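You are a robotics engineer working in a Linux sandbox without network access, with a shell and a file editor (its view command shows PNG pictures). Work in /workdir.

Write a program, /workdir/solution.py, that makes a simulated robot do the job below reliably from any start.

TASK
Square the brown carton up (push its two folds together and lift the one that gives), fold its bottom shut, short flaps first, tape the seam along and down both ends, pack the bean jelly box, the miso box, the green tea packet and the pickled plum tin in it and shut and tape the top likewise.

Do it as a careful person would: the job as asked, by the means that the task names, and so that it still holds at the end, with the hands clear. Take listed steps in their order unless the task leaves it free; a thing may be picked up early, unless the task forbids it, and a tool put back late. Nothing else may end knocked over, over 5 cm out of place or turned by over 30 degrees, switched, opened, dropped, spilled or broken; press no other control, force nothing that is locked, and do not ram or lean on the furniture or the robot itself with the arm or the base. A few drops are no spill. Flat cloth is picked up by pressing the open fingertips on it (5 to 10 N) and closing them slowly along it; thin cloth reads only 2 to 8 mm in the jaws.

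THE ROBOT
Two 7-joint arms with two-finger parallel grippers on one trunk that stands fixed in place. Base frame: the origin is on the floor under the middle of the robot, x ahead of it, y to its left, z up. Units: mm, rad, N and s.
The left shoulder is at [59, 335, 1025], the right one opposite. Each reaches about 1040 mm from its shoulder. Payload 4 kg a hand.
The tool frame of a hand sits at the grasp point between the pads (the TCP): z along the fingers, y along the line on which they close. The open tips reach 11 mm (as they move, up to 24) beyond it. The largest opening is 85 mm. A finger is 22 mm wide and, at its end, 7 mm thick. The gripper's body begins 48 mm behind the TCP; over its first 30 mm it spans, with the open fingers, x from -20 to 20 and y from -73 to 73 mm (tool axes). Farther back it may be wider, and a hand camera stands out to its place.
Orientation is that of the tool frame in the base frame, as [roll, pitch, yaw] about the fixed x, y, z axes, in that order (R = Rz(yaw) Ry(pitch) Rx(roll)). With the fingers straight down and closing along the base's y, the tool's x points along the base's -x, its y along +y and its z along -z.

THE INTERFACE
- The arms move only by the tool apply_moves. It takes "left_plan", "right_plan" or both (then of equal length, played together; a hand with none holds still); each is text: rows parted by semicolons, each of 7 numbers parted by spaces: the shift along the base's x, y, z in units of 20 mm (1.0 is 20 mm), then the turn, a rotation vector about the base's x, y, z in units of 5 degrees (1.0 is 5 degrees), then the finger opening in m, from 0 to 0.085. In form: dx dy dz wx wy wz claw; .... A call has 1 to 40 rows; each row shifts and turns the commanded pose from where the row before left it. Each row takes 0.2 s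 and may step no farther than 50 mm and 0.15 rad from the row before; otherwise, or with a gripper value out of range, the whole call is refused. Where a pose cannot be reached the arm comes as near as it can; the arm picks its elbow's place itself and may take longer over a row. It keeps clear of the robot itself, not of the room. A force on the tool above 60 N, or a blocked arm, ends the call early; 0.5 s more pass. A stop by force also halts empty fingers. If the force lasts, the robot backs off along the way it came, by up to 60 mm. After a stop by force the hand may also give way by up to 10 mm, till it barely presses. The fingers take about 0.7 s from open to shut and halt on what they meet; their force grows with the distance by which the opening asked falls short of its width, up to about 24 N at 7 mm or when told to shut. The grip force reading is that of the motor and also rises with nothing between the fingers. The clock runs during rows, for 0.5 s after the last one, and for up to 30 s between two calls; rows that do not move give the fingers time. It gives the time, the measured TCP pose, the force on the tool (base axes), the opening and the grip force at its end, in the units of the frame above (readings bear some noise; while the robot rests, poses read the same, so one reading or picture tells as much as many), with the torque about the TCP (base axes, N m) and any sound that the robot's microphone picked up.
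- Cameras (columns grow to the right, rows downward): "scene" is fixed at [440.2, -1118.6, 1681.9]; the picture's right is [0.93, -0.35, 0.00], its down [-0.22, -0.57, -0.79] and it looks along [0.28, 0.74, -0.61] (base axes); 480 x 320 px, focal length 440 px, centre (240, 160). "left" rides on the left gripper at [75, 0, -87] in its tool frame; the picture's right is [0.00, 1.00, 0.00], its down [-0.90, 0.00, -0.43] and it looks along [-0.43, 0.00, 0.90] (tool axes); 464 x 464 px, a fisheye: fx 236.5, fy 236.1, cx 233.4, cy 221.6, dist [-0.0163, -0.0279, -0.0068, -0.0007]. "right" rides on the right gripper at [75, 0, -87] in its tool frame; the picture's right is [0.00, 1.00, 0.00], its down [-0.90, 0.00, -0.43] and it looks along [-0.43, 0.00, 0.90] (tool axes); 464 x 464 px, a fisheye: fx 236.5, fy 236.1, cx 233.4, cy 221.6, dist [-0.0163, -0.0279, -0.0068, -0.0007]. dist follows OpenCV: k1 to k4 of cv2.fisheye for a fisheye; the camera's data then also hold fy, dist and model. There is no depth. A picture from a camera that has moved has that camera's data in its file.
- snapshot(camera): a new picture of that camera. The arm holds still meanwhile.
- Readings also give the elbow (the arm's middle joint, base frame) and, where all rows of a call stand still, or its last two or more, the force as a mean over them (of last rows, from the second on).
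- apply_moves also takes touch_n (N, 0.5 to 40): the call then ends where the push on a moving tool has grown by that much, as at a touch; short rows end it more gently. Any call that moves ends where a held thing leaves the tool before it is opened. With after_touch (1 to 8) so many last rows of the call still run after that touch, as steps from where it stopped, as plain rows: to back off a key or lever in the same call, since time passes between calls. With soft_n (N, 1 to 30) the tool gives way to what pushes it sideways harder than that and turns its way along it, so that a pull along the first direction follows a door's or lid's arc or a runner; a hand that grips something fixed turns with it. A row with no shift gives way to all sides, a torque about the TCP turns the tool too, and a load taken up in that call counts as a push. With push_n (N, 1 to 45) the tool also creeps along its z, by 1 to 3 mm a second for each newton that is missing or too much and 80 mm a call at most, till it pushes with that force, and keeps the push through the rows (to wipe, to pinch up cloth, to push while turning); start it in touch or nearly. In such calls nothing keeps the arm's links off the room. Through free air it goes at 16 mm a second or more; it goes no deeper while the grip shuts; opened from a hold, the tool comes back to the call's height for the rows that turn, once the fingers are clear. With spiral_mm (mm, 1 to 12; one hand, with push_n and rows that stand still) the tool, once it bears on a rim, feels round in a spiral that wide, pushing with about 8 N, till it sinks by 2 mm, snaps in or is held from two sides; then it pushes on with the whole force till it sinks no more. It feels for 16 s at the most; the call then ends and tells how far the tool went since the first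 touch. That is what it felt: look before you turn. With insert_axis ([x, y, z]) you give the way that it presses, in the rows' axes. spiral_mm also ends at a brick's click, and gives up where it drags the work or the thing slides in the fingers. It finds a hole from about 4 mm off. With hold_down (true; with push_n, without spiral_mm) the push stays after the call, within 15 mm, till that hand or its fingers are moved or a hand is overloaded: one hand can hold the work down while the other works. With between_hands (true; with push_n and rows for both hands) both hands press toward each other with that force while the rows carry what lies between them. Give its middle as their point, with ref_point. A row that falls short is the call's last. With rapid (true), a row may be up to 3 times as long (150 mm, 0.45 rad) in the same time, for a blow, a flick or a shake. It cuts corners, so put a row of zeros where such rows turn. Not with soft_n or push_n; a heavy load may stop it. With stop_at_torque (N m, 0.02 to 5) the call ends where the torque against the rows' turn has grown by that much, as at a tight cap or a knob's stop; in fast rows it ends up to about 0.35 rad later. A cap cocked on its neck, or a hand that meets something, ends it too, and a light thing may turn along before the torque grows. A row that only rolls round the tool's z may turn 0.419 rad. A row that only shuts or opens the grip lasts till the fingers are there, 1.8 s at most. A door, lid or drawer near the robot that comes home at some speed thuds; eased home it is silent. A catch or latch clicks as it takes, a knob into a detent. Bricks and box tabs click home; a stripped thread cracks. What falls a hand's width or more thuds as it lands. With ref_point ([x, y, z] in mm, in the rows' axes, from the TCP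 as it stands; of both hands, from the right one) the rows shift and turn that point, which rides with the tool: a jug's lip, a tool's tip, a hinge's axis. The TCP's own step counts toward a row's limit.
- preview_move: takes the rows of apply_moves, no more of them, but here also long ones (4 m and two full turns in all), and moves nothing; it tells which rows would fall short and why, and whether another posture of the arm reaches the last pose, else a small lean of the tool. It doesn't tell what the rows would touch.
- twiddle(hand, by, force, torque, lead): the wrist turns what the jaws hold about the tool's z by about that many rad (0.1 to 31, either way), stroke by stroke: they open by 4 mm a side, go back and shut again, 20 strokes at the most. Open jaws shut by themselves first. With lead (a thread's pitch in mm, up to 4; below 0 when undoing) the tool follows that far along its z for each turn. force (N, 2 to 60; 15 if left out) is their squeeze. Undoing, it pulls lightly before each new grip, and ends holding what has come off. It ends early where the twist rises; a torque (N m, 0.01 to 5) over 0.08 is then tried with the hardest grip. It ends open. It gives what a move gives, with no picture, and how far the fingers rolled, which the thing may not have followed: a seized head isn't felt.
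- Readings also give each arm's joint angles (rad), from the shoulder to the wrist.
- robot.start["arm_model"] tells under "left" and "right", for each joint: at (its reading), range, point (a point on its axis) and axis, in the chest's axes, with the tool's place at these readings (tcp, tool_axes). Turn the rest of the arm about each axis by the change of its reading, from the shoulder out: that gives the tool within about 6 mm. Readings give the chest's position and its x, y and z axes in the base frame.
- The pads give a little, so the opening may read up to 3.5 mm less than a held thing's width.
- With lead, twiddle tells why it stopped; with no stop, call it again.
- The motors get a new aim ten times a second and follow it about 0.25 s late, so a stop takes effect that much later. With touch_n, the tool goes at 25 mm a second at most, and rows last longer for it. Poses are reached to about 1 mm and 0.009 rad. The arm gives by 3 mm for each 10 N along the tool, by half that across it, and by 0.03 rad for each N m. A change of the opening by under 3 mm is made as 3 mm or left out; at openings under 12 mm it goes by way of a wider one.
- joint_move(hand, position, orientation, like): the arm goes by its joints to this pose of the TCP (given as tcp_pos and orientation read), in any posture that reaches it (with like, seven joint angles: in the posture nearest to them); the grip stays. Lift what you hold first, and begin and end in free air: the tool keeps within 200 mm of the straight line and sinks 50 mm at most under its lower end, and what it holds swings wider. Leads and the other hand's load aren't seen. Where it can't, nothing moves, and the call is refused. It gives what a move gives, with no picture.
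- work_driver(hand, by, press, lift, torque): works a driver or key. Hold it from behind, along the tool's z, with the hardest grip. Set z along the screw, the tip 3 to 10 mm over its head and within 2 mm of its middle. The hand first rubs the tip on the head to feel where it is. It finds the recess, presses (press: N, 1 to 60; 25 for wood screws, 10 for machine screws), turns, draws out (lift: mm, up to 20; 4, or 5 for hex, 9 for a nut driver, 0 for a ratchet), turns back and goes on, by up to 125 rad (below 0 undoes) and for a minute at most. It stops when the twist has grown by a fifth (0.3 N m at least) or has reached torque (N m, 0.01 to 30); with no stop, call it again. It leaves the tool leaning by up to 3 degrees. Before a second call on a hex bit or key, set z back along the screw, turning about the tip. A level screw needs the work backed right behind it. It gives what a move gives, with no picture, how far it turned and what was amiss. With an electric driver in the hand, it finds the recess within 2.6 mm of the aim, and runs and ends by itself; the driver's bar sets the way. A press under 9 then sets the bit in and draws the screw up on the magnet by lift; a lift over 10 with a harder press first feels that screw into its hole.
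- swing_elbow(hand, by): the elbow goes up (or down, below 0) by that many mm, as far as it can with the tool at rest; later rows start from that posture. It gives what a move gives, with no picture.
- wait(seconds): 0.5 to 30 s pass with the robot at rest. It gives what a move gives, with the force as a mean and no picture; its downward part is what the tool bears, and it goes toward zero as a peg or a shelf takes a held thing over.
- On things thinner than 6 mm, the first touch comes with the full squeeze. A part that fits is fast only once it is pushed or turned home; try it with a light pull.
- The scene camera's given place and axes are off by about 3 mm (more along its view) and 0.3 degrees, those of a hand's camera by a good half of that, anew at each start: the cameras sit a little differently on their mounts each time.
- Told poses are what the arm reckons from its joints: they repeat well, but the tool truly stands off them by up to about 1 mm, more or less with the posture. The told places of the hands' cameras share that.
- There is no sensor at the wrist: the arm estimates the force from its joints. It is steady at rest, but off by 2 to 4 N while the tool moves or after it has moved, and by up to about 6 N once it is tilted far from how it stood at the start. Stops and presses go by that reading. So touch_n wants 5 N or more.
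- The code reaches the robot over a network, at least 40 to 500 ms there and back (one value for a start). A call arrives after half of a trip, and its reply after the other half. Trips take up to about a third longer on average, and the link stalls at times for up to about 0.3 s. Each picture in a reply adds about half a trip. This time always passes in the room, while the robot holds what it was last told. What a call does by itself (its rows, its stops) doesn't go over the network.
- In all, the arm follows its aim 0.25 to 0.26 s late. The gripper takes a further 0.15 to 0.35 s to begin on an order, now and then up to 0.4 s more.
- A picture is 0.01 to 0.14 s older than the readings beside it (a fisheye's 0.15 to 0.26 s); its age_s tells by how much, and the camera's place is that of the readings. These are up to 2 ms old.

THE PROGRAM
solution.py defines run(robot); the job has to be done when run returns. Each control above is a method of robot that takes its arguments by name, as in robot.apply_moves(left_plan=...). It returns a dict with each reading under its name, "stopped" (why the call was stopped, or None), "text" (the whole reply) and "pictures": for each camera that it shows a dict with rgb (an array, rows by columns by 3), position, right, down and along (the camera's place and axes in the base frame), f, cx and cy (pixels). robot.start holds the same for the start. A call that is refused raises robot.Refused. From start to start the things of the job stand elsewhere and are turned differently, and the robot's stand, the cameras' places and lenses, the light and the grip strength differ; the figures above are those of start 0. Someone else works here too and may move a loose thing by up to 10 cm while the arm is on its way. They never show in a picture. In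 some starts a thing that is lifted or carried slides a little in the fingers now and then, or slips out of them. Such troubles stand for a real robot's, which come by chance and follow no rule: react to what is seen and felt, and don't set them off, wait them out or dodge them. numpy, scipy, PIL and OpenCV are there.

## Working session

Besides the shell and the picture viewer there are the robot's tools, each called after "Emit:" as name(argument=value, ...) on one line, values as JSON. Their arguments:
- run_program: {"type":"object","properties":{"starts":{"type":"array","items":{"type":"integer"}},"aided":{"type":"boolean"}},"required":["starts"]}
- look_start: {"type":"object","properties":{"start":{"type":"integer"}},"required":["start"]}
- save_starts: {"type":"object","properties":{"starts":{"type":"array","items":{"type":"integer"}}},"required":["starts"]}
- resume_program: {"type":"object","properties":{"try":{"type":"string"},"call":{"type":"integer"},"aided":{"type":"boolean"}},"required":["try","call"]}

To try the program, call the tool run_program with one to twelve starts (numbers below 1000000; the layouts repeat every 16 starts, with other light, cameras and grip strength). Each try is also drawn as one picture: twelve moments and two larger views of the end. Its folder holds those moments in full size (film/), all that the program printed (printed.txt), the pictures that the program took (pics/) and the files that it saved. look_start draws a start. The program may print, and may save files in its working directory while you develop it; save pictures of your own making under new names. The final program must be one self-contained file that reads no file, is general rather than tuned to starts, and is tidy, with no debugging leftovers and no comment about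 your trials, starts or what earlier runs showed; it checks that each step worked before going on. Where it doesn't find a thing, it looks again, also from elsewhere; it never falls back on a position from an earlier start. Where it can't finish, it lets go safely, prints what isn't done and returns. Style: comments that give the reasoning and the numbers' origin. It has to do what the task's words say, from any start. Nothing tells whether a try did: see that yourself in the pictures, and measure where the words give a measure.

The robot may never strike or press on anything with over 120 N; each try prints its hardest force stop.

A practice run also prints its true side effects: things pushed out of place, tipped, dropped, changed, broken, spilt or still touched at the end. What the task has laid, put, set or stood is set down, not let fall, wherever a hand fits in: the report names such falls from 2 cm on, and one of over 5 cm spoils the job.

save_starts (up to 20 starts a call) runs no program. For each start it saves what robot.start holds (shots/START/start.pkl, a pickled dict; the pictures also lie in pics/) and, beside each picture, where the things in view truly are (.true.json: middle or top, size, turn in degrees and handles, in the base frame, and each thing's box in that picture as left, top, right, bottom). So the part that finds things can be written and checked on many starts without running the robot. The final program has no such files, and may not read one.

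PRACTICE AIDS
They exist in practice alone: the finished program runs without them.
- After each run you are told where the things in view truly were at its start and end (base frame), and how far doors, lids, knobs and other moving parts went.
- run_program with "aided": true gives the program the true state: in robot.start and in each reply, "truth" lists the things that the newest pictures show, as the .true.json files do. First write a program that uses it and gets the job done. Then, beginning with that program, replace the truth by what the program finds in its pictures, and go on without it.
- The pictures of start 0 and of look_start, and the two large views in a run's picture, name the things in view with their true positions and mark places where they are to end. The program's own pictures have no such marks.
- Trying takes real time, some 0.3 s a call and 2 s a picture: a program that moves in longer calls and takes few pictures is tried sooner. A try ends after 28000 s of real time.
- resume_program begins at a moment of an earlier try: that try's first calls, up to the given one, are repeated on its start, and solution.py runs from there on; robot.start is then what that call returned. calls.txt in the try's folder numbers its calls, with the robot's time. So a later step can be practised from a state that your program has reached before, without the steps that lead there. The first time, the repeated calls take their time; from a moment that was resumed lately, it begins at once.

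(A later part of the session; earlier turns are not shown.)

```bash
cd /workdir; cat src/70_plans.py
```

```text
# ---------------------------------------------------------------------------------------
# The ways of doing each step. around(carton) gives all the blocks with the carton like that.
# ---------------------------------------------------------------------------------------

CAMERA = np.array([75.0, 0.0, -87.0])


def plan_look(plan, bot, hand, target, solids, gap, near=(380, 480), azimuth=None, lean=(20, 55)):
    """A pose from which the hand's camera sees a point, by default from the hand's own side.

    The fingers hide the lower half of the picture, so they, not the lens, point at the target.
    """
    if azimuth is None:
        home = bearing(bot.arms[hand].shoulder - target)
        azimuth = sorted((home, home - SIDE[hand] * 70))
    tool, away = aim(plan.some(*azimuth), plan.some(*lean), plan.some(-180, 180)), plan.some(*near)
    plan.add("look", solids, **{hand: Pose(target - tool[..., 2] * col(away) - tool @ CAMERA, tool, gap)})


def plan_slide(plan, hand, carton, goal, around):
    """Two open tips push the flat carton's far edge till it lies at goal."""
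    gap = 80
    along, _, far = carton.axes.T
    tool = turn(along, plan.some(-5, 30)) @ frame(-Z, along * col(plan.any(-1, 1)))
    edge = level(carton.centre + far * (HIGH / 2 + FLAP), 0)
    pose = touch(edge, tool, gap, -far)
    pose = pose + Z * col(TABLE + 1.5 + touch(0 * Z, tool, gap, -Z).place[:, 2] - pose.place[:, 2])
    end = pose.carried(goal.axes @ carton.axes.T, carton.centre, goal.centre)
    plan.add("start", around(carton), **{hand: pose + far * 15 + Z * 110})
    plan.add("down", around(carton), **{hand: pose + far * 15})
    plan.add("push", around(carton), **{hand: pose})
    plan.add("push", around(goal), **{hand: end})
    plan.add("leave", around(goal), **{hand: end + far * 12})
    plan.add("leave", around(goal), **{hand: end + far * 12 + Z * 130})


def plan_squaring(plan, carton, slide, around):
    """The left hand backs the left fold, the right hand pushes the right fold and lifts it.

    Flat, the right fold's hinge lies 5.4 mm above the left one's, and this is the push's only
    lever: so the left tips bear as low as they can, and a right tip's edge just above that hinge.
    The creases spring back by 45 degrees, so the carton is taken past square to its limit of 135.
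    Meanwhile it slides to the right by slide mm, as it then leans out over the left fold.
    """
    gap = 36
    along, _, far = carton.axes.T
    rising = lambda skew: Z * sind(skew) - along * cosd(skew)
    floor = lambda skew: carton.wall(0)[0] - along * np.interp(skew, (25, 75), (0, slide))

    def state(skew):
        return carton.but(skew=skew, centre=floor(skew) + rising(skew) * WIDE / 2)

    tilt = {h: plan.some(-58, 58) for h in HANDS}
    spot = {h: far * col(plan.some(-32, 32)) for h in HANDS}
    left = turn(along, tilt["left"]) @ frame(-Z, along) @ turn(Z, plan.any(0, 90, 180, 270))
    finger, later = plan.any(-1, 1), plan.some(20, 45)
    right = turn(along, tilt["right"]) @ frame(-Z, -along * col(finger))
    plan.cost = {h: np.abs(tilt[h]) / 250 + norm(spot[h]) / 300 for h in HANDS}

    def stop(skew, press=0):
        tool = turn(far, -(7 + (later - 7) * np.interp(skew, (40, 60), (0, 1)))) @ left
        pose = touch(floor(skew) + along * LONG / 2 + spot["left"], tool, 0, -along)
        rise = TABLE + (0.3 if skew < 30 else 2) + touch(0 * Z, tool, 0, -Z).place[:, 2] - pose.place[:, 2]
        face = (CARD - rise * cosd(skew)) / sind(skew) if skew > 50 else 0
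        return (pose + Z * col(rise) + along * col(face)).pressing(-along * press)

    def lift(skew, press=0):
        # From 45 degrees on, the outer finger slips down the wall till the inner one bears on the top.
        tool = turn(far, np.interp(skew, (40, 45, 90, 135), (15, 45, 45, 22.5))) @ right
        point = floor(skew) - along * LONG / 2 + spot["right"]
        if skew <= 40:
            point, into = point + rising(skew) * WIDE + Z * 1.2, along
        else:
            into = along * sind(skew) + Z * cosd(skew)
            point = point + rising(skew) * (WIDE - np.interp(skew, (45, 90, 135), (10, 22.3, 18.2))) - into * CARD
        way = along if skew < 80 else -rising(skew)
        return touch(point, tool, gap, into, finger).pressing(way * press)

    flat = around(carton)
    plan.add("start", flat, left=stop(2) + along * 10 + Z * 110, right=lift(2) - along * 10 + Z * 110)
    plan.add("down", flat, left=stop(2) + along * 10 + Z * 8, right=lift(2) - along * 10 + Z * 8)
    plan.add("low", flat, left=stop(2) + along * 10, right=lift(2) - along * 10)
    plan.add("squeeze", flat, left=stop(2, 14), right=lift(2, 14))
    for stage, steps in (("crack", ((4, 14), (6, 14), (9, 14), (12, 14), (16, 13), (20, 12), (25, 10))),
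                         ("raise", ((32, 8), (40, 6), (45, 3), (52, 2), (60, 2), (68, 2), (76, 2)))):
        for skew, press in steps:
            plan.add(stage, around(state(skew)), left=stop(skew, press), right=lift(skew, press))
    for skew, press in ((84, 3), (91, 6), (97, 8)):
        plan.add("raise", around(state(skew)), left=stop(skew), right=lift(skew, press))
    # Pressed down by its corner, the carton stays put without the left hand.
    away = stop(97).back(60) + along * 25 + Z * 30
    plan.add("let go", around(state(97)), left=away)
    plan.add("let go", around(state(97)), left=away + Z * 130)
    for skew, press in ((105, 6), (115, 6), (125, 6), (135, 6)):
        plan.add("beyond", around(state(skew)), right=lift(skew, press))
    plan.add("beyond", around(state(135)), right=lift(135).pressing(-rising(135) * 6 + rising(225) * 8))
    for skew in (135, 125, 115, 105, 95, 88):
        plan.add("back", around(state(skew)), right=lift(skew, 4))
    plan.result = state(90)
    plan.add("leave", around(plan.result), right=lift(88).back(45))
    plan.add("leave", around(plan.result), right=lift(88).back(90) + Z * 50)


def plan_quarter_turn(plan, carton, axis, sense, driver, yaw, spot, around):
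    """Both hands take the carton by two opposite walls and turn it by 90 degrees about axis.

    axis points to the left hand's wall. The driver's two open tips turn the carton; the other
    hand is just a pivot with one corner of its shut tips, so it may come from wherever it can.
    The carton is also turned about the upright by yaw, and set down at spot.
    """
    gap = 60
    half = (LONG if abs(axis @ carton.axes[:, 0]) > 0.7 else WIDE) / 2 + CARD
    spin = lambda t: turn(Z, yaw * t) @ turn(axis, 90 * sense * t)
    plan.result = carton.turned(spin(1), spot).resting()
    states = [carton.turned(spin(t), carton.centre + (plan.result.centre - carton.centre) * t).resting()
              for t in np.linspace(0, 1, 10)]
    states = [state.but(centre=state.centre + Z * 28) for state in states]

    out, slant, begin = axis * SIDE[driver], plan.some(30, 62), plan.some(-85, -5)
    radial = apply(turn(axis, sense * begin), Z)
    tool = frame(-out * col(cosd(slant)) - radial * col(sind(slant)), np.cross(out, radial) * col(plan.any(-1, 1)))
    drive = touch(carton.centre + out * half, tool, gap, -out)
    off, follow = plan.some(-65, 65), plan.some(0, 1)
    pivot_tool = aim(bearing(-out) + off + yaw * (1 - follow) / 2, plan.some(30, 80), plan.some(-180, 180))
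    plan.cost = {driver: np.abs(slant - 45) / 200, OTHER[driver]: np.abs(off) / 400}

    def hands(state, t, press=0, clear=0, lift=0):
        now = turn(Z, yaw * t) @ out
        pivot = touch(state.centre - now * half, turn(Z, yaw * t * follow) @ pivot_tool, 0, now)
        return {driver: (drive.carried(spin(t), carton.centre, state.centre) + now * clear + Z * lift).pressing(-now * press),
                OTHER[driver]: (pivot - now * clear + Z * lift).pressing(now * press)}

    plan.add("start", around(carton), **hands(carton, 0, clear=70, lift=70))
    plan.add("near", around(carton), **hands(carton, 0, clear=22))
    plan.add("take", around(carton), **hands(carton, 0, press=7))
    for state, t in zip(states, np.linspace(0, 1, 10)):
        plan.add("turn", around(state), **hands(state, t, press=7))
    plan.add("set", around(plan.result), **{h: p.pressing(p.press - Z * 3) for h, p in hands(plan.result, 1, 7).items()})
    plan.add("set", around(plan.result), **hands(plan.result, 1, clear=12))
    plan.add("leave", around(plan.result), **hands(plan.result, 1, clear=70, lift=90))


def plan_drag(plan, hand, carton, goal, wall, soft, around):
    """One hand pinches the upright flap of a wall and draws the standing carton to goal."""
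    gap = 30
    crease, _, out = carton.flap(wall)
    edge, lean = np.cross(Z, out), plan.some(-50, 50)
    shift = plan.some(-0.5, 0.5) * carton.wall(wall)[2]
    tool = turn(out, lean) @ frame(-Z, out * col(plan.any(-1, 1)))
    pose = Pose(crease + Z * (FLAP - 14) + out * CARD / 2 + edge * col(shift), tool, gap)
    plan.cost = {hand: np.abs(lean) / 250 + np.abs(shift) / 400}
    plan.add("start", around(carton), **{hand: pose.back(50) + Z * 45})
    plan.add("near", around(carton), **{hand: pose})
    yaw = wrap(bearing(goal.axes[:, 0]) - bearing(carton.axes[:, 0]))
    for t in np.linspace(0, 1, 7):
        state = carton.turned(turn(Z, yaw * t), carton.centre + (goal.centre - carton.centre) * t)
        now = pose.carried(turn(Z, yaw * t), carton.centre, state.centre)
        plan.add("drag", around(state), **{hand: now.pressing(Z * 3)})
    # The table's friction holds a soft carton askew by up to 8 degrees; a dying shake lets it spring square.
    for swing in (30, -25, 20, -16, 12, -8, 4, 0) if soft else ():
        way = turn(Z, yaw) @ edge * swing
        plan.add("drag", around(goal.but(centre=goal.centre + way)), **{hand: (now + way).pressing(Z * 3)})
    plan.add("set", around(goal), **{hand: now})
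    plan.add("leave", around(goal), **{hand: now.back(50) + Z * 65})
    plan.result = goal


def plan_short_flaps(plan, carton, holder, wall, soft, around):
    """Both short flaps go down at once, so that the pushes cancel; then the holder spans both.

    Let go, a flap springs back by 74 degrees and would jam the long flaps. Shut, the two
    flaps' tips are 68 mm apart, so the open fingers (85 mm) rest on one each.
    The holder keeps to its own side of the seam, out of the first long flap's way. While the carton
    is soft, the helper pushes on that side too, as two pushes out of line would shear it.
    """
    helper, other_wall = OTHER[holder], (wall + 2) % 4
    across, out = carton.axes[:, 1], carton.wall(wall)[1]
    mine, theirs = (plan.some(18, 21), plan.some(-19, -13)) if soft else (plan.some(18, 34), plan.some(-20, 25))
    sideways, pitch, finger = plan.some(-8, 24), plan.some(-22, 25), plan.any(-1, 1)
    upright = turn(np.cross(Z, across), sideways * SIDE[holder]) @ frame(-Z, out * col(finger))
    helper_tool = aim(bearing(-out) + plan.some(-60, 60), plan.some(25, 72), plan.some(-180, 180))
    radius, grasp = plan.some(26, 55), LONG / 2 - 42.5
    plan.cost = {holder: np.maximum(-pitch, 0) / 150 + np.abs(sideways) / 300, helper: (55 - radius) / 150}

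    def hands(angle, helper_angle, gap=0):
        state = carton.folded(wall, angle).folded(other_wall, helper_angle)
        tool = turn(np.cross(Z, out), pitch * np.interp(angle, (30, 90), (1, 0))) @ upright
        # A hand that leans over the flap meets its edge first: it then aims for a point near that edge.
        point, into = state.on_flap(wall, grasp - 3.6 * (angle > 70), across * col(mine * SIDE[holder]))
        hold = touch(point, tool, 0, into)
        if angle >= 90:
            point = state.on_flap(wall, grasp - TIP_THICK / 2, across * col(mine * SIDE[holder]))[0]
            hold = touch(point, tool, gap, -Z, finger)
        point, into = state.on_flap(other_wall, radius, across * col(theirs * SIDE[helper]))
        return around(state), {holder: hold, helper: touch(point, helper_tool, 0, into)}

    solids, poses = hands(0, 0)
    clear = {holder: out, helper: -out}
    plan.add("start", solids, **{h: p + clear[h] * 35 + Z * 75 for h, p in poses.items()})
    plan.add("near", solids, **{h: p + clear[h] * 15 for h, p in poses.items()})
    for angle in (0, 12, 25, 38, 51, 64, 77, 90):
        solids, poses = hands(angle, angle)
        plan.add("fold", solids, **{h: p.pressing(-Z * 2 * angle / 90) for h, p in poses.items()})
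    # The helper's flap dips, so that the holder's free finger passes over its edge.
    for gap in (0, 14, 28, 42, 56, 70, 85):
        solids, poses = hands(91, 101, gap)
        plan.add("span", solids, **{h: p.pressing(-Z * 2) for h, p in poses.items()})
    plan.result = carton.folded([1, 3], 91)
    poses = hands(91, 91, 85)[1]
    plan.add("leave", around(plan.result), **{helper: poses[helper] + Z * 8})
    plan.add("leave", around(plan.result), **{helper: poses[helper].back(90) + Z * 70})


HOLD = 15.0     # aimed this far below the top, a hand presses with about 20 N; the four flaps push back with 14


def plan_long_flap(plan, hand, carton, around, later):
    """A hand folds the long flap on its side and presses it down.

    The left hand will then spread its fingers aslant over the seam to hold both flaps, near the
    end where the tape arrives last: so it keeps their line level and 35 degrees or more off the seam.
    later is the other arm's balls by then, if they are known.
    """
    wall = 2 if hand == "left" else 0
    along, across, _ = carton.axes.T
    out = across * SIDE[hand]
    if hand == "left":
        off, finger = plan.some(35, 62), plan.any(-1, 1)
        tool, shift = aim(bearing(out) + off, plan.some(28, 66), 90 - 90 * finger), plan.some(-32, -10)
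    else:
        off = plan.some(-62, 62)
        tool, shift = aim(bearing(out) + off, plan.some(25, 66), plan.some(-180, 180)), plan.some(-25, 60)
    plan.cost = {hand: np.abs(off) / 400}

    def push(angle):
        point, into = carton.folded(wall, angle).on_flap(wall, 54, along * col(shift))
        return touch(point, tool, 0, into)

    plan.add("start", around(carton), **{hand: push(0) + out * 45 + Z * 50})
    plan.add("near", around(carton), **{hand: push(0) + out * 15})
    for angle in (0, 15, 30, 45, 60, 75, 90):
        plan.result = carton.folded(wall, angle)
        plan.add("fold", around(plan.result), **{hand: push(angle).pressing(-Z * np.interp(angle, (45, 90), (0, 4)))})
    plan.add("press", around(plan.result), **{hand: push(90).pressing(-Z * HOLD)})
    shut, plan.other[len(plan.stages)] = around(carton.folded([0, 2], 90)), later
    if hand == "left":
        # The finger that is farther from the seam stays where it is, the other one goes over.
        point = push(90).place + apply(tool, vec(0, -finger * TIP_THICK / 2, tip_reach(0)))
        spread = lambda gap: Pose(point - apply(tool, vec(0, -finger * (gap + TIP_THICK) / 2, tip_reach(gap))), tool, gap)
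        for gap in (0, 15, 30, 45, 62):
            plan.add("spread", shut, left=spread(gap))
        plan.add("hold", shut, left=spread(62).pressing(-Z * HOLD))
    else:
        plan.add("wait", shut, right=push(90))
        plan.add("leave", shut, right=push(90) + Z * 20)
        plan.add("leave", shut, right=push(90).back(110) + Z * 70)


def gun_grip(slant):
    """The tool's place and axes in the gun's frame, the fingers slant degrees off the handle.

    The pads resist only 0.28 N m about their closing line, so they hold the handle near the roll.
    """
    return np.array([-48.0, HANDLE_Y, 0.0]), frame(vec(cosd(slant), 0, -sind(slant)), -Y)


def plan_gun(plan, gun, grip, solids, gap=50):
    """Down to the gun as it lies and up with it; or, backward, putting it down."""
    pose = Pose(gun.centre + gun.axes @ grip[0], gun.axes @ grip[1], gap)
    plan.add("start", solids, right=pose.back(30) + Z * 150)
    plan.add("near", solids, right=pose.back(30) + Z * 15)
    plan.add("on", solids, right=pose)
    plan.add("up", solids, right=pose + Z * 25)
    plan.add("up", solids, right=pose + Z * 170)


TAB = 48.0      # how far the tape runs down each end


def plan_tape(plan, carton, grip, holding, solids):
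    """The roller goes up the far end, along the seam and down the near end, where the blade cuts.

    The handle leans toward the way of travel. On the near end it must lean by 45 degrees or more
    to keep roll and blade off the card; set upright again, the blade swings through the tape.
    The left hand, holding, keeps both flaps down till 80 mm of tape do so; then it makes way
    and presses beside the seam, which keeps the carton from sliding.
    """
    plan.busy, plan.result = ("left",), grip
    far, end = carton.axes[:, 0], LONG / 2 + CARD
    top = carton.centre + Z * (HIGH / 2 + CARD)
    first, middle, last = plan.some(-25, 2), plan.some(0, 30), plan.some(49, 56)
    plan.cost = {"right": np.abs(first + 12) / 200}

    point, into = carton.on_flap(2, plan.some(14, 24), far * col(plan.some(-45, 45)))
    brace = touch(point, turn(Z, plan.some(-40, 8)) @ holding.tool, 0, into)

    def add(stage, point, normal, lean, press=0.0, off=0.0, **left):
        nose = -Z * col(cosd(lean)) + far * col(sind(lean))
        side = far * col(cosd(lean)) + Z * col(sind(lean))
        axes = np.stack([nose, side, np.cross(nose, side)], -1)
        out = Z * cosd(normal) + far * sind(normal)
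        place = top + point + out * (ROLLER_RADIUS + off) + axes @ (grip[0] - ROLLER)
        plan.add(stage, solids, right=Pose(place, axes @ grip[1], 0, -out * press), **left)

    add("start", far * end + Z * 40, 90, first, off=45, left=holding.pressing(-Z * HOLD))
    add("near", far * end - Z * TAB, 90, first, off=22)
    add("stick", far * end - Z * TAB, 90, first, 12)
    add("on", far * end - Z * 6, 90, first, 12)
    for normal in (68, 45, 22, 0):
        add("on", far * (end - 2) - Z, normal, first, 8 + normal / 25)
    for t in (0.25, 0.5, 0.75, 1):
        add("on", far * (end - 85 * t), 0, first + (middle - first) * t, 8)
    plan.add("make way", solids, left=holding + Z * 16)
    plan.add("make way", solids, left=brace + Z * 16)
    plan.add("brace", solids, left=brace.pressing(-Z * HOLD))
    for t in np.linspace(0, 1, 7):
        add("along", far * (end - 85 - 110 * t), 0, middle + (last - middle) * t, 8)
    for normal in (0, -22, -45, -68):
        add("along" if normal == 0 else "off", -far * (end - 2) - Z, normal, last, 8 - normal / 25)
    add("off", -far * end - Z * 6, -90, last, 12)
    add("off", -far * end - Z * TAB, -90, last, 12)
    add("cut", -far * end - Z * TAB, -90, last, off=5)
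    add("cut", -far * end - Z * (TAB + 38), -90, last, off=6)
    add("leave", -far * end - Z * (TAB + 30), -90, last - 6, off=30)
    add("leave", -far * end + Z * 20, -90, last - 22, off=55)
    plan.add("let go", solids, left=brace + Z * 25)
    plan.add("let go", solids, left=brace.back(70) + Z * 70)


# Two stacks, one in each half of the carton: the hand fits in only along the carton's middle line.
# Both stay under the short flaps (88 mm above the floor), and the lower one leaves room for a flap to dip.
PACKING = (("miso box", -1), ("green tea packet", 1), ("bean jelly box", -1), ("pickled plum tin", 1))


def plan_pack(plan, hand, name, thing, carton, foot, solids_at_tray, solids):
    """A hand takes a thing by its long sides and stands it in the carton with the middle of its foot at foot."""
    size = np.array(GOODS[name], float)
    along, across, _ = carton.axes.T
    gap = size[1] + 18
    lean = plan.some(0, 32) * plan.any(0, 1, 1)
    # In the thing's frame: the hand leans along its length, the camera on the upper side.
    tool = aim(180, lean)
    tips = vec(plan.some(-10, 10) * ("tin" not in name), 0, size[2] / 2 - min(22, size[2] - 11))
    local = Pose(tips - tool[..., 2] * tip_reach(size[1]), tool, gap)
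    yaw = bearing(thing.axes[:, 0]) + (plan.some(-180, 180) if "tin" in name else plan.any(0, 180))
    take = local.carried(turn(Z, yaw), 0 * Z, thing.centre)
    final = bearing(along) + plan.any(0, 180) + plan.some(-6, 6)
    centre = foot + Z * size[2] / 2
    put = local.carried(turn(Z, final), 0 * Z, centre)
    plan.cost = {hand: lean / 200 + np.abs(tips[:, 0]) / 100 + np.abs(wrap(final - bearing(along), 180)) / 60}

    over = carton.centre[2] + HIGH / 2 + FLAP + size[2] / 2 + 22
    start, end = level(thing.centre, over), level(centre, over)
    swing = wrap(final - yaw) + 360 * plan.any(0, 0, 0, -1, 1)
    swing = np.where(np.abs(swing) > 250, wrap(swing), swing)
    tilt = turn(np.cross(Z, heading(plan.some(0, 360))), plan.some(0, 16))  # aloft it may tilt, for reach
    plan.add("start", solids_at_tray, **{hand: take + Z * 110})
    plan.add("near", solids_at_tray, **{hand: take})
    plan.add("lift", solids_at_tray, **{hand: take + Z * 45})
    for t in np.linspace(0, 1, 5):
        aloft = local.carried(tilt @ turn(Z, yaw + swing * t), 0 * Z, start + (end - start) * t)
        plan.add("carry", solids, **{hand: aloft.opened(size[1])})
    plan.add("in", solids, **{hand: put.opened(size[1]) + Z * (over - centre[2] - 55)})
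    plan.add("in", solids, **{hand: put.opened(size[1]) + Z * 12})
    plan.add("down", solids, **{hand: put.opened(size[1] + 9)})
    plan.add("leave", solids, **{hand: put.opened(size[1] + 9) + Z * (over - centre[2] - 55)})
    plan.add("leave", solids, **{hand: aloft.opened(size[1] + 9)})
    plan.result = goods(name, centre, bearing(along))
```

```bash
cd /workdir; cat src/80_job.py; cat src/60_vision.py
```

```text
# ---------------------------------------------------------------------------------------
# The job
# ---------------------------------------------------------------------------------------

class Job:
    def __init__(self, robot):
        self.bot = Bot(robot)
        self.room = self.carton = self.gun = self.tray = self.spot = self.seam = None
        self.goods, self.packed, self.soft = {}, {}, True

    def around(self, carton=None, without=()):
        """Everything that can be bumped into. Things that are to stay untouched count 4 mm larger."""
        things = {"gun": self.gun, "tray": self.tray, **self.goods}
        carton = carton or self.carton
        inside = [thing.turned(carton.axes, carton.centre + carton.axes @ thing.centre).solids() for thing in self.packed.values()]
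        return np.vstack([self.room.table, self.room.rest, carton.solids(), *inside]
                         + [thing.solids(4) for name, thing in things.items() if name not in without])

    def prepare(self, what, plans, moved, without=()):
        """Plans a step and goes to its start; there it looks again, as things may have been moved meanwhile."""
        for _ in range(4):
            plan = best_plan(self.bot, what, plans())
            self.bot.begin(plan, self.around(without=without))
            if not moved():
                return plan
        raise Trouble("things kept moving before I could %s" % what)

    def stand_back(self, hand, without=()):
        """Takes a hand out of the other one's way, to where it sees the carton."""
        solids = self.around(without=without)
        look = (plan_look, self.bot, hand, self.carton.centre, solids, self.bot.told[hand].gap)
        self.bot.begin(best_plan(self.bot, "stand back", [look]), solids)

    def choose_spot(self):
        """Where the standing carton is worked on, and which way its seam runs.

        It has to stand on the table, clear of tray and gun, within both arms' reach; and the right
        wrist's straight way of 510 mm while taping has to stay in the ring that the wrist can reach.
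        """
        room, arms = self.room, self.bot.arms
        depth, left, seam = (a.ravel() for a in np.meshgrid(np.arange(80, 260, 10), np.arange(-1300, -200, 10), np.arange(-60, 21, 3)))
        centre = room.corner + room.deep * col(depth) + room.leftward * col(left)
        far, across = heading(seam), heading(seam + 90)
        outline = centre[:, None] + np.stack([far * a * LONG / 2 + across * b * WIDE / 2
                                              for a in (-1, 0, 1) for b in (-1, 0, 1)], 1)
        wrist = [centre + far * a - across * 268 + Z * z - arms["right"].shoulder
                 for a, z in ((200, 450), (-200, 480), (-360, 290))]
        span = {h: norm(level(centre - arms[h].shoulder)) for h in HANDS}
        scores = np.array([(room.depth(outline).min(1) + 20) / 15, (distance(outline, self.tray.solids()).min(1) - 15) / 35,
                           (distance(outline + Z * 30, self.gun.solids()).min(1) - 30) / 50,
                           (REACH[1] - norm(wrist[0])) / 40, (np.minimum(norm(wrist[1]), norm(wrist[2])) - REACH[0]) / 42])
        merit = np.minimum(scores.min(0), 1) - np.maximum(span["left"], span["right"] - 80) / 300 - np.abs(seam + 30) / 300
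        self.spot, self.seam = centre[merit.argmax()], float(seam[merit.argmax()])

    def bring_within_reach(self):
        """Where both hands can't get at the flat carton's folds, it is slid toward the table's edge."""
        far = self.carton.axes[:, 2]
        for shift, yaw in ((0, 0), (50, 0), (90, 0), (90, 12), (90, -12), (130, 0), (130, 12), (130, -12)):
            goal = self.carton.turned(turn(Z, yaw), self.carton.centre - far * shift)
            if shift and self.room.depth(goal.centre) < 70:
                continue
            try:
                best_plan(self.bot, "square the carton", self.squarings(goal), PASSABLE + 0.2)
            except Trouble:
                continue
            if shift:
                hand = min(HANDS, key=lambda h: norm(self.bot.arms[h].shoulder - self.carton.centre))
                self.stand_back(OTHER[hand])
                plan = self.prepare("slide the carton", lambda: [(plan_slide, hand, self.carton, goal, self.around)], self.see_carton)
                self.bot.play(plan, "down")
                self.bot.play(plan, "push", step=8)
                self.bot.play(plan, "leave")
                self.carton = goal
                self.see_carton()
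            return
        raise Trouble("both hands can't get at the carton's folds")

    def squarings(self, carton):
        # Leaning over at 135 degrees, the left wall must pass above the tray and what is on it.
        fold = carton.wall(0)[0] + carton.axes[:, 0] * LONG / 2
        free = distance(fold + carton.axes[:, 2] * col(np.linspace(-127, 127, 9)), self.tray.solids()).min()
        return ((plan_squaring, carton, slide, self.around) for slide in np.clip(np.array([75, 120, 45]) - free, 0, 110))

    def check_squeeze(self, leftward, least):
        """Whether something between the hands holds them apart, by least mm more than they were told."""
        bot = self.bot
        return sum(SIDE[h] * (bot.place(h) - bot.told[h].place) @ leftward for h in HANDS) > least

    def check_there(self, hands, slack):
        """Whether nothing keeps these hands more than slack mm from where they were told to be."""
        return all(norm(self.bot.place(h) - self.bot.told[h].place) < slack for h in hands)

    def square(self):
        bot = self.bot
        for higher in (0, 1.5, -1.5):
            plan = self.prepare("square the carton", lambda: self.squarings(self.carton), self.see_carton)
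            bot.play(plan, "down")
            bot.play(plan, "low", step=4)
            # Heights count to a millimetre here, so the arms' own small misses are made up for.
            shift = {h: Z * (bot.told[h].place[2] - bot.place(h)[2]) for h in HANDS}
            shift["right"] = shift["right"] + Z * higher
            bot.play(plan, "squeeze", shift=shift, step=3)
            bot.play(plan, "crack", shift=shift, step=3)
            if self.check_squeeze(self.carton.axes[:, 0], 6):
                break
            bot.go({h: way[::-1] for h, way in plan.poses("start", "down", "low", "squeeze", "crack").items()}, step=8)
        else:
            raise Trouble("the carton's fold did not give")
        bot.play(plan, "raise", step=7, angle=0.06)
        bot.play(plan, "let go", step=25)
        bot.play(plan, "beyond", step=8)
        bot.call("wait", seconds=15)    # card creeps: the creases take their set only after some seconds
        bot.play(plan, "back", step=8)
        bot.play(plan, "leave")
        self.carton = plan.result
        self.see_carton()
        if abs(self.carton.skew - 90) > 14:
            raise Trouble("the carton did not stay square")

    def quarter_turn(self, index, end=None):
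        """Turns the carton about one of its axes (by index), so that its end (+1 or -1), if given, comes up."""
        def plans():
            carton = self.carton
            axis = carton.axes[:, index] * np.sign(carton.axes[:, index] @ heading(self.room.yaw / 2 + 90))
            senses = [s for s in (1, -1) if end is None or (turn(axis, 90 * s) @ carton.axes[:, 2])[2] * end > 0]
            drivers = sorted(HANDS, key=lambda h: norm(self.bot.arms[h].shoulder - carton.centre))
            wanted = wrap(self.seam + 90 * index - bearing(axis), 180)
            for yaw, spot in ((np.clip(wanted, -25, 25), self.spot), (0, carton.centre)):
                for driver, sense in itertools.product(drivers, senses):
                    yield (plan_quarter_turn, carton, axis, sense, driver, yaw, spot, self.around)

        plan = self.prepare("turn the carton", plans, self.see_carton)
        self.bot.play(plan, "near")
        self.bot.play(plan, "take", step=5)
        self.bot.play(plan, "turn", step=12, angle=0.07)
        self.bot.play(plan, "set", step=5)
        self.bot.play(plan, "leave")
        self.carton = plan.result
        self.see_carton()

    def put_in_place(self):
        """Draws the standing carton to the spot, its seam the right way."""
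        def plans():
            for yaw in sorted((self.seam, self.seam + 180), key=lambda a: abs(wrap(a - bearing(self.carton.axes[:, 0])))):
                spin = turn(Z, yaw - bearing(self.carton.axes[:, 0]))
                goal = self.carton.turned(spin, level(self.spot, self.carton.centre[2]))
                for wall in sorted(range(4), key=lambda i: norm(self.carton.wall(i)[0] - self.bot.arms[hand].shoulder) + 100 * (i % 2)):
                    yield (plan_drag, hand, self.carton, goal, wall, self.soft, self.around)

        for _ in range(3):
            self.carton = self.carton.facing(self.seam)
            if norm(level(self.carton.centre - self.spot)) < 14 and abs(bearing(self.carton.axes[:, 0]) - self.seam) < 5:
                return
            hand = min(HANDS, key=lambda h: norm(self.bot.arms[h].shoulder - self.spot))
            self.stand_back(OTHER[hand])
            plan = self.prepare("move the carton", plans, self.see_carton)
            self.bot.play(plan, "near", step=12)
            self.bot.grip(**{hand: 0})
            self.bot.play(plan, "drag", "set", gap=0, step=12, angle=0.07)
            self.bot.grip(**{hand: 30})
            self.bot.play(plan, "leave")
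            self.carton = plan.result
            self.see_carton()
        raise Trouble("the carton would not go to its place")

    def shut(self):
        """Folds the upper flaps, short ones first, and leaves the left hand holding them."""
        bot = self.bot
        holders = sorted(HANDS, key=lambda h: norm(bot.arms[h].shoulder - self.carton.centre))
        plan = self.prepare("fold the short flaps", lambda: ((plan_short_flaps, self.carton, holder, wall, self.soft, self.around)
                                                            for holder in holders for wall in (1, 3)), self.see_carton)
        holder = max(HANDS, key=lambda h: plan.ways[h][-1].gap)
        bot.play(plan, "near")
        bot.play(plan, "fold", step=7)
        if not self.check_there(HANDS, 8):
            raise Trouble("the short flaps jammed")
        bot.play(plan, "span", step=5)
        bot.play(plan, "leave", step=12)
        self.carton = plan.result
        folds, later = {}, None
        for hand in (OTHER[holder], holder):
            if hand == holder:
                bot.go({hand: [bot.told[hand] + Z * 30, bot.told[hand].back(60) + Z * 60]})
            folds[hand] = best_plan(bot, "fold a long flap", [(plan_long_flap, hand, self.carton, self.around, later)])
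            bot.begin(folds[hand], self.around())
            bot.play(folds[hand], "near")
            bot.play(folds[hand], "fold", "press", step=7)
            self.carton = folds[hand].result
            later = bot.arms["left"].balls(folds["left"].joints["left"][-1], 62) if hand == "left" else bot.balls("right")
        bot.play(folds["left"], "spread", "hold", step=5)
        bot.play(folds["right"], "leave")
        self.holding = folds["left"].poses("spread")["left"][-1]

    def take_gun(self):
        bot = self.bot
        grips = [gun_grip(slant) for slant in (60, 50, 70)]

        def tapings():
            for grip in grips:
                self.hold_gun(grip)
                yield plan_tape, self.carton, grip, self.holding, self.around(without=["gun"])

        grip = best_plan(bot, "tape the seam", tapings()).result
        self.hold_gun(None)
        plan = self.prepare("take the tape gun", lambda: [(plan_gun, self.gun, grip, self.around())], self.see_gun)
        bot.play(plan, "near")
        bot.play(plan, "on", step=8)
        bot.grip(right=0)
        self.hold_gun(grip)
        bot.carrying.add("right")
        bot.play(plan, "up", gap=0, step=10)
        self.see_grip()

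    def hold_gun(self, grip):
        """Notes how the right hand holds the gun (the tool's place and axes in the gun's frame), or that it doesn't."""
        self.grip = grip
        self.bot.arms["right"].load = (np.zeros((0, 5)) if grip is None
                                       else np.hstack([(GUN_BALLS[:, :3] - grip[0]) @ grip[1], GUN_BALLS[:, 3:]]))

    def tape(self):
        bot, solids = self.bot, self.around(without=["gun"])
        plan = self.prepare("tape the seam", lambda: [(plan_tape, self.carton, self.grip, self.holding, solids)],
                            self.see_grip, ["gun"])
        bot.play(plan, "near")
        bot.play(plan, "stick", "on", step=6, angle=0.05)
        bot.play(plan, "make way", step=12)
        bot.play(plan, "brace", step=6)
        bot.play(plan, "along", "off", step=7, angle=0.05)
        bot.play(plan, "cut", step=4, angle=0.05)
        bot.play(plan, "leave", step=10)
        bot.play(plan, "let go")
        self.soft = False

    def put_gun_back(self):
        bot = self.bot
        self.see_grip()
        self.stand_back("left", ["gun"])
        grip, solids = self.grip, self.around(without=["gun"])
        self.hold_gun(None)
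        plan = best_plan(bot, "put the tape gun back", [(plan_gun, self.gun, grip, solids, 0)])
        self.hold_gun(grip)
        bot.begin(plan, solids)
        lying = plan.poses("on")["right"][0]
        bot.go({"right": [lying + Z * 15]})
        bot.go({"right": [lying + Z * -2]}, step=3)
        bot.carrying.clear()
        self.hold_gun(None)
        bot.grip(right=50)
        bot.go({"right": [p.opened(50) for p in plan.poses("start", "near")["right"][::-1]]})

    def pack(self, name, half):
        bot = self.bot
        hands = sorted(HANDS, key=lambda h: norm(bot.arms[h].shoulder - self.goods[name].centre))

        def plans():
            carton = self.carton
            below = [t.centre[2] + GOODS[n][2] / 2 for n, t in self.packed.items() if t.centre[0] * half > 0]
            foot = carton.centre + carton.axes[:, 0] * half * 46 + Z * max(below, default=SUNK - HIGH / 2)
            yield (plan_pack, hands[0], name, self.goods[name], carton, foot, self.around(without=["tray"]), self.around(without=[name]))

        hand = hands[0]
        self.stand_back(OTHER[hand])
        plan = self.prepare("pack the " + name, plans, lambda: self.see_goods(name) | self.see_carton())
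        bot.play(plan, "near", step=12)
        bot.grip(**{hand: 0})
        bot.carrying.add(hand)
        bot.play(plan, "lift", "carry", gap=0, step=18)
        bot.play(plan, "in", gap=0, step=10)
        bot.play(plan, "down", gap=0, step=3)
        bot.carrying.clear()
        bot.grip(**{hand: GOODS[name][1] + 9})
        bot.play(plan, "leave", step=15)
        del self.goods[name]
        self.packed[name] = plan.result.turned(self.carton.axes.T, (plan.result.centre - self.carton.centre) @ self.carton.axes)

    def steps(self):
        seal = lambda end: [("shut the " + end, self.shut), ("take the tape gun", self.take_gun),
                            ("tape the " + end, self.tape), ("put the tape gun back", self.put_gun_back)]
        return ([("find the things", self.survey), ("choose where to work", self.choose_spot),
                 ("bring the carton within reach", self.bring_within_reach), ("square the carton", self.square),
                 ("stand the carton bottom up", lambda: self.quarter_turn(0, -1)), ("put it in place", self.put_in_place)]
                + seal("bottom")
                + [("turn the carton on its end", lambda: self.quarter_turn(1)),
                   ("turn the carton upright", lambda: self.quarter_turn(1, -1)), ("put it in place", self.put_in_place)]
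                + [("pack the " + name, lambda name=name, half=half: self.pack(name, half)) for name, half in PACKING]
                + [("put it in place", self.put_in_place)] + seal("top"))


# ---------------------------------------------------------------------------------------
# Seeing
# ---------------------------------------------------------------------------------------

class View:
    """A picture, its camera, and which of its pixels don't show the robot."""

    def __init__(self, picture, robot_balls):
        self.rgb = np.asarray(picture["rgb"])[..., :3].astype(np.float32)
        self.place = np.array(picture["position"], float)
        self.axes = np.column_stack([picture[k] for k in ("right", "down", "along")]).astype(float)
        self.focal = np.array([picture["f"], picture.get("fy", picture["f"])])
        self.middle = np.array([picture["cx"], picture["cy"]])
        self.dist = np.array(picture["dist"]) if picture.get("model") == "fisheye" else None
        self.balls = robot_balls

    def project(self, points):
        """The pixels of points, and which of them lie in the picture."""
        local = (points - self.place) @ self.axes
        if self.dist is None:
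            plane, ahead = local[..., :2] / np.maximum(local[..., 2:], 1), local[..., 2] > 1
        else:
            off = norm(local[..., :2]) + 1e-9
            angle = np.arctan2(off, local[..., 2])
            bent = angle * (1 + np.polyval(np.append(self.dist[::-1], 0), angle ** 2))
            plane, ahead = local[..., :2] * col(bent / off), angle < 1.06    # beyond, the lens's rim is dark
        pixels = self.middle + self.focal * plane
        return pixels, ahead & (pixels > 1).all(-1) & (pixels < np.array(self.rgb.shape[1::-1]) - 2).all(-1)

    def sample(self, image, pixels):
        flat = pixels.reshape(-1, 2).astype(np.float32)
        padded = np.resize(flat, (len(flat) // 1000 + 1, 1000, 2))      # remap takes no very long rows
        values = cv2.remap(image, padded, None, cv2.INTER_LINEAR, borderMode=cv2.BORDER_REPLICATE)
        return values.reshape(-1, *image.shape[2:])[:len(flat)].reshape(*pixels.shape[:-1], *image.shape[2:])


def find_room(views):
    """The table's front edge and its end at the side wall.

    The wood is a warmer colour than floor and wall, so in a view from above the two lines are
    those, square to each other, across which the warmth rises the most.
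    """
    step, best = 5, (0, None)
    grid = vec(*np.meshgrid(np.arange(-300, 1500, step), np.arange(-1200, 1200, step), indexing="ij"), TABLE)
    rise, count = 0, 0
    for view in views:
        pixels, seen = view.project(grid)
        colour = cv2.GaussianBlur(view.sample(view.rgb, pixels), (0, 0), 1) + 8
        seen = cv2.erode(seen.astype(np.uint8), np.ones((7, 7)))
        warmth = np.clip(np.log(colour[..., 0] / colour[..., 2]), 0.2, 0.65)
        rise, count = rise + np.stack(np.gradient(warmth), -1) * col(seen), count + seen
    rise = (rise / col(np.maximum(count, 1))).astype(np.float32)
    depth, left = np.meshgrid(np.arange(300, 1250, step), np.arange(-800, 900, step), indexing="ij")
    for yaw in np.arange(-60, 60.1, 1.0):
        deep, leftward = heading(yaw)[:2], heading(yaw + 90)[:2]
        cells = (col(depth) * deep + col(left) * leftward - grid[0, 0, :2]) / step
        turned = cv2.remap(rise, cells[..., ::-1].astype(np.float32), None, cv2.INTER_LINEAR)
        front = np.clip(turned @ deep, -0.03, 0.03)[:80].sum(1)
        row = front.argmax()
        wall = np.clip(-turned @ leftward, -0.03, 0.03)[row:row + 150, 200:].sum(0)
        if front[row] + wall.max() > best[0]:
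            best = front[row] + wall.max(), Room(heading(yaw) * depth[row, 0] + heading(yaw + 90) * left[0, 200 + wall.argmax()], yaw)
    return best[1]
```

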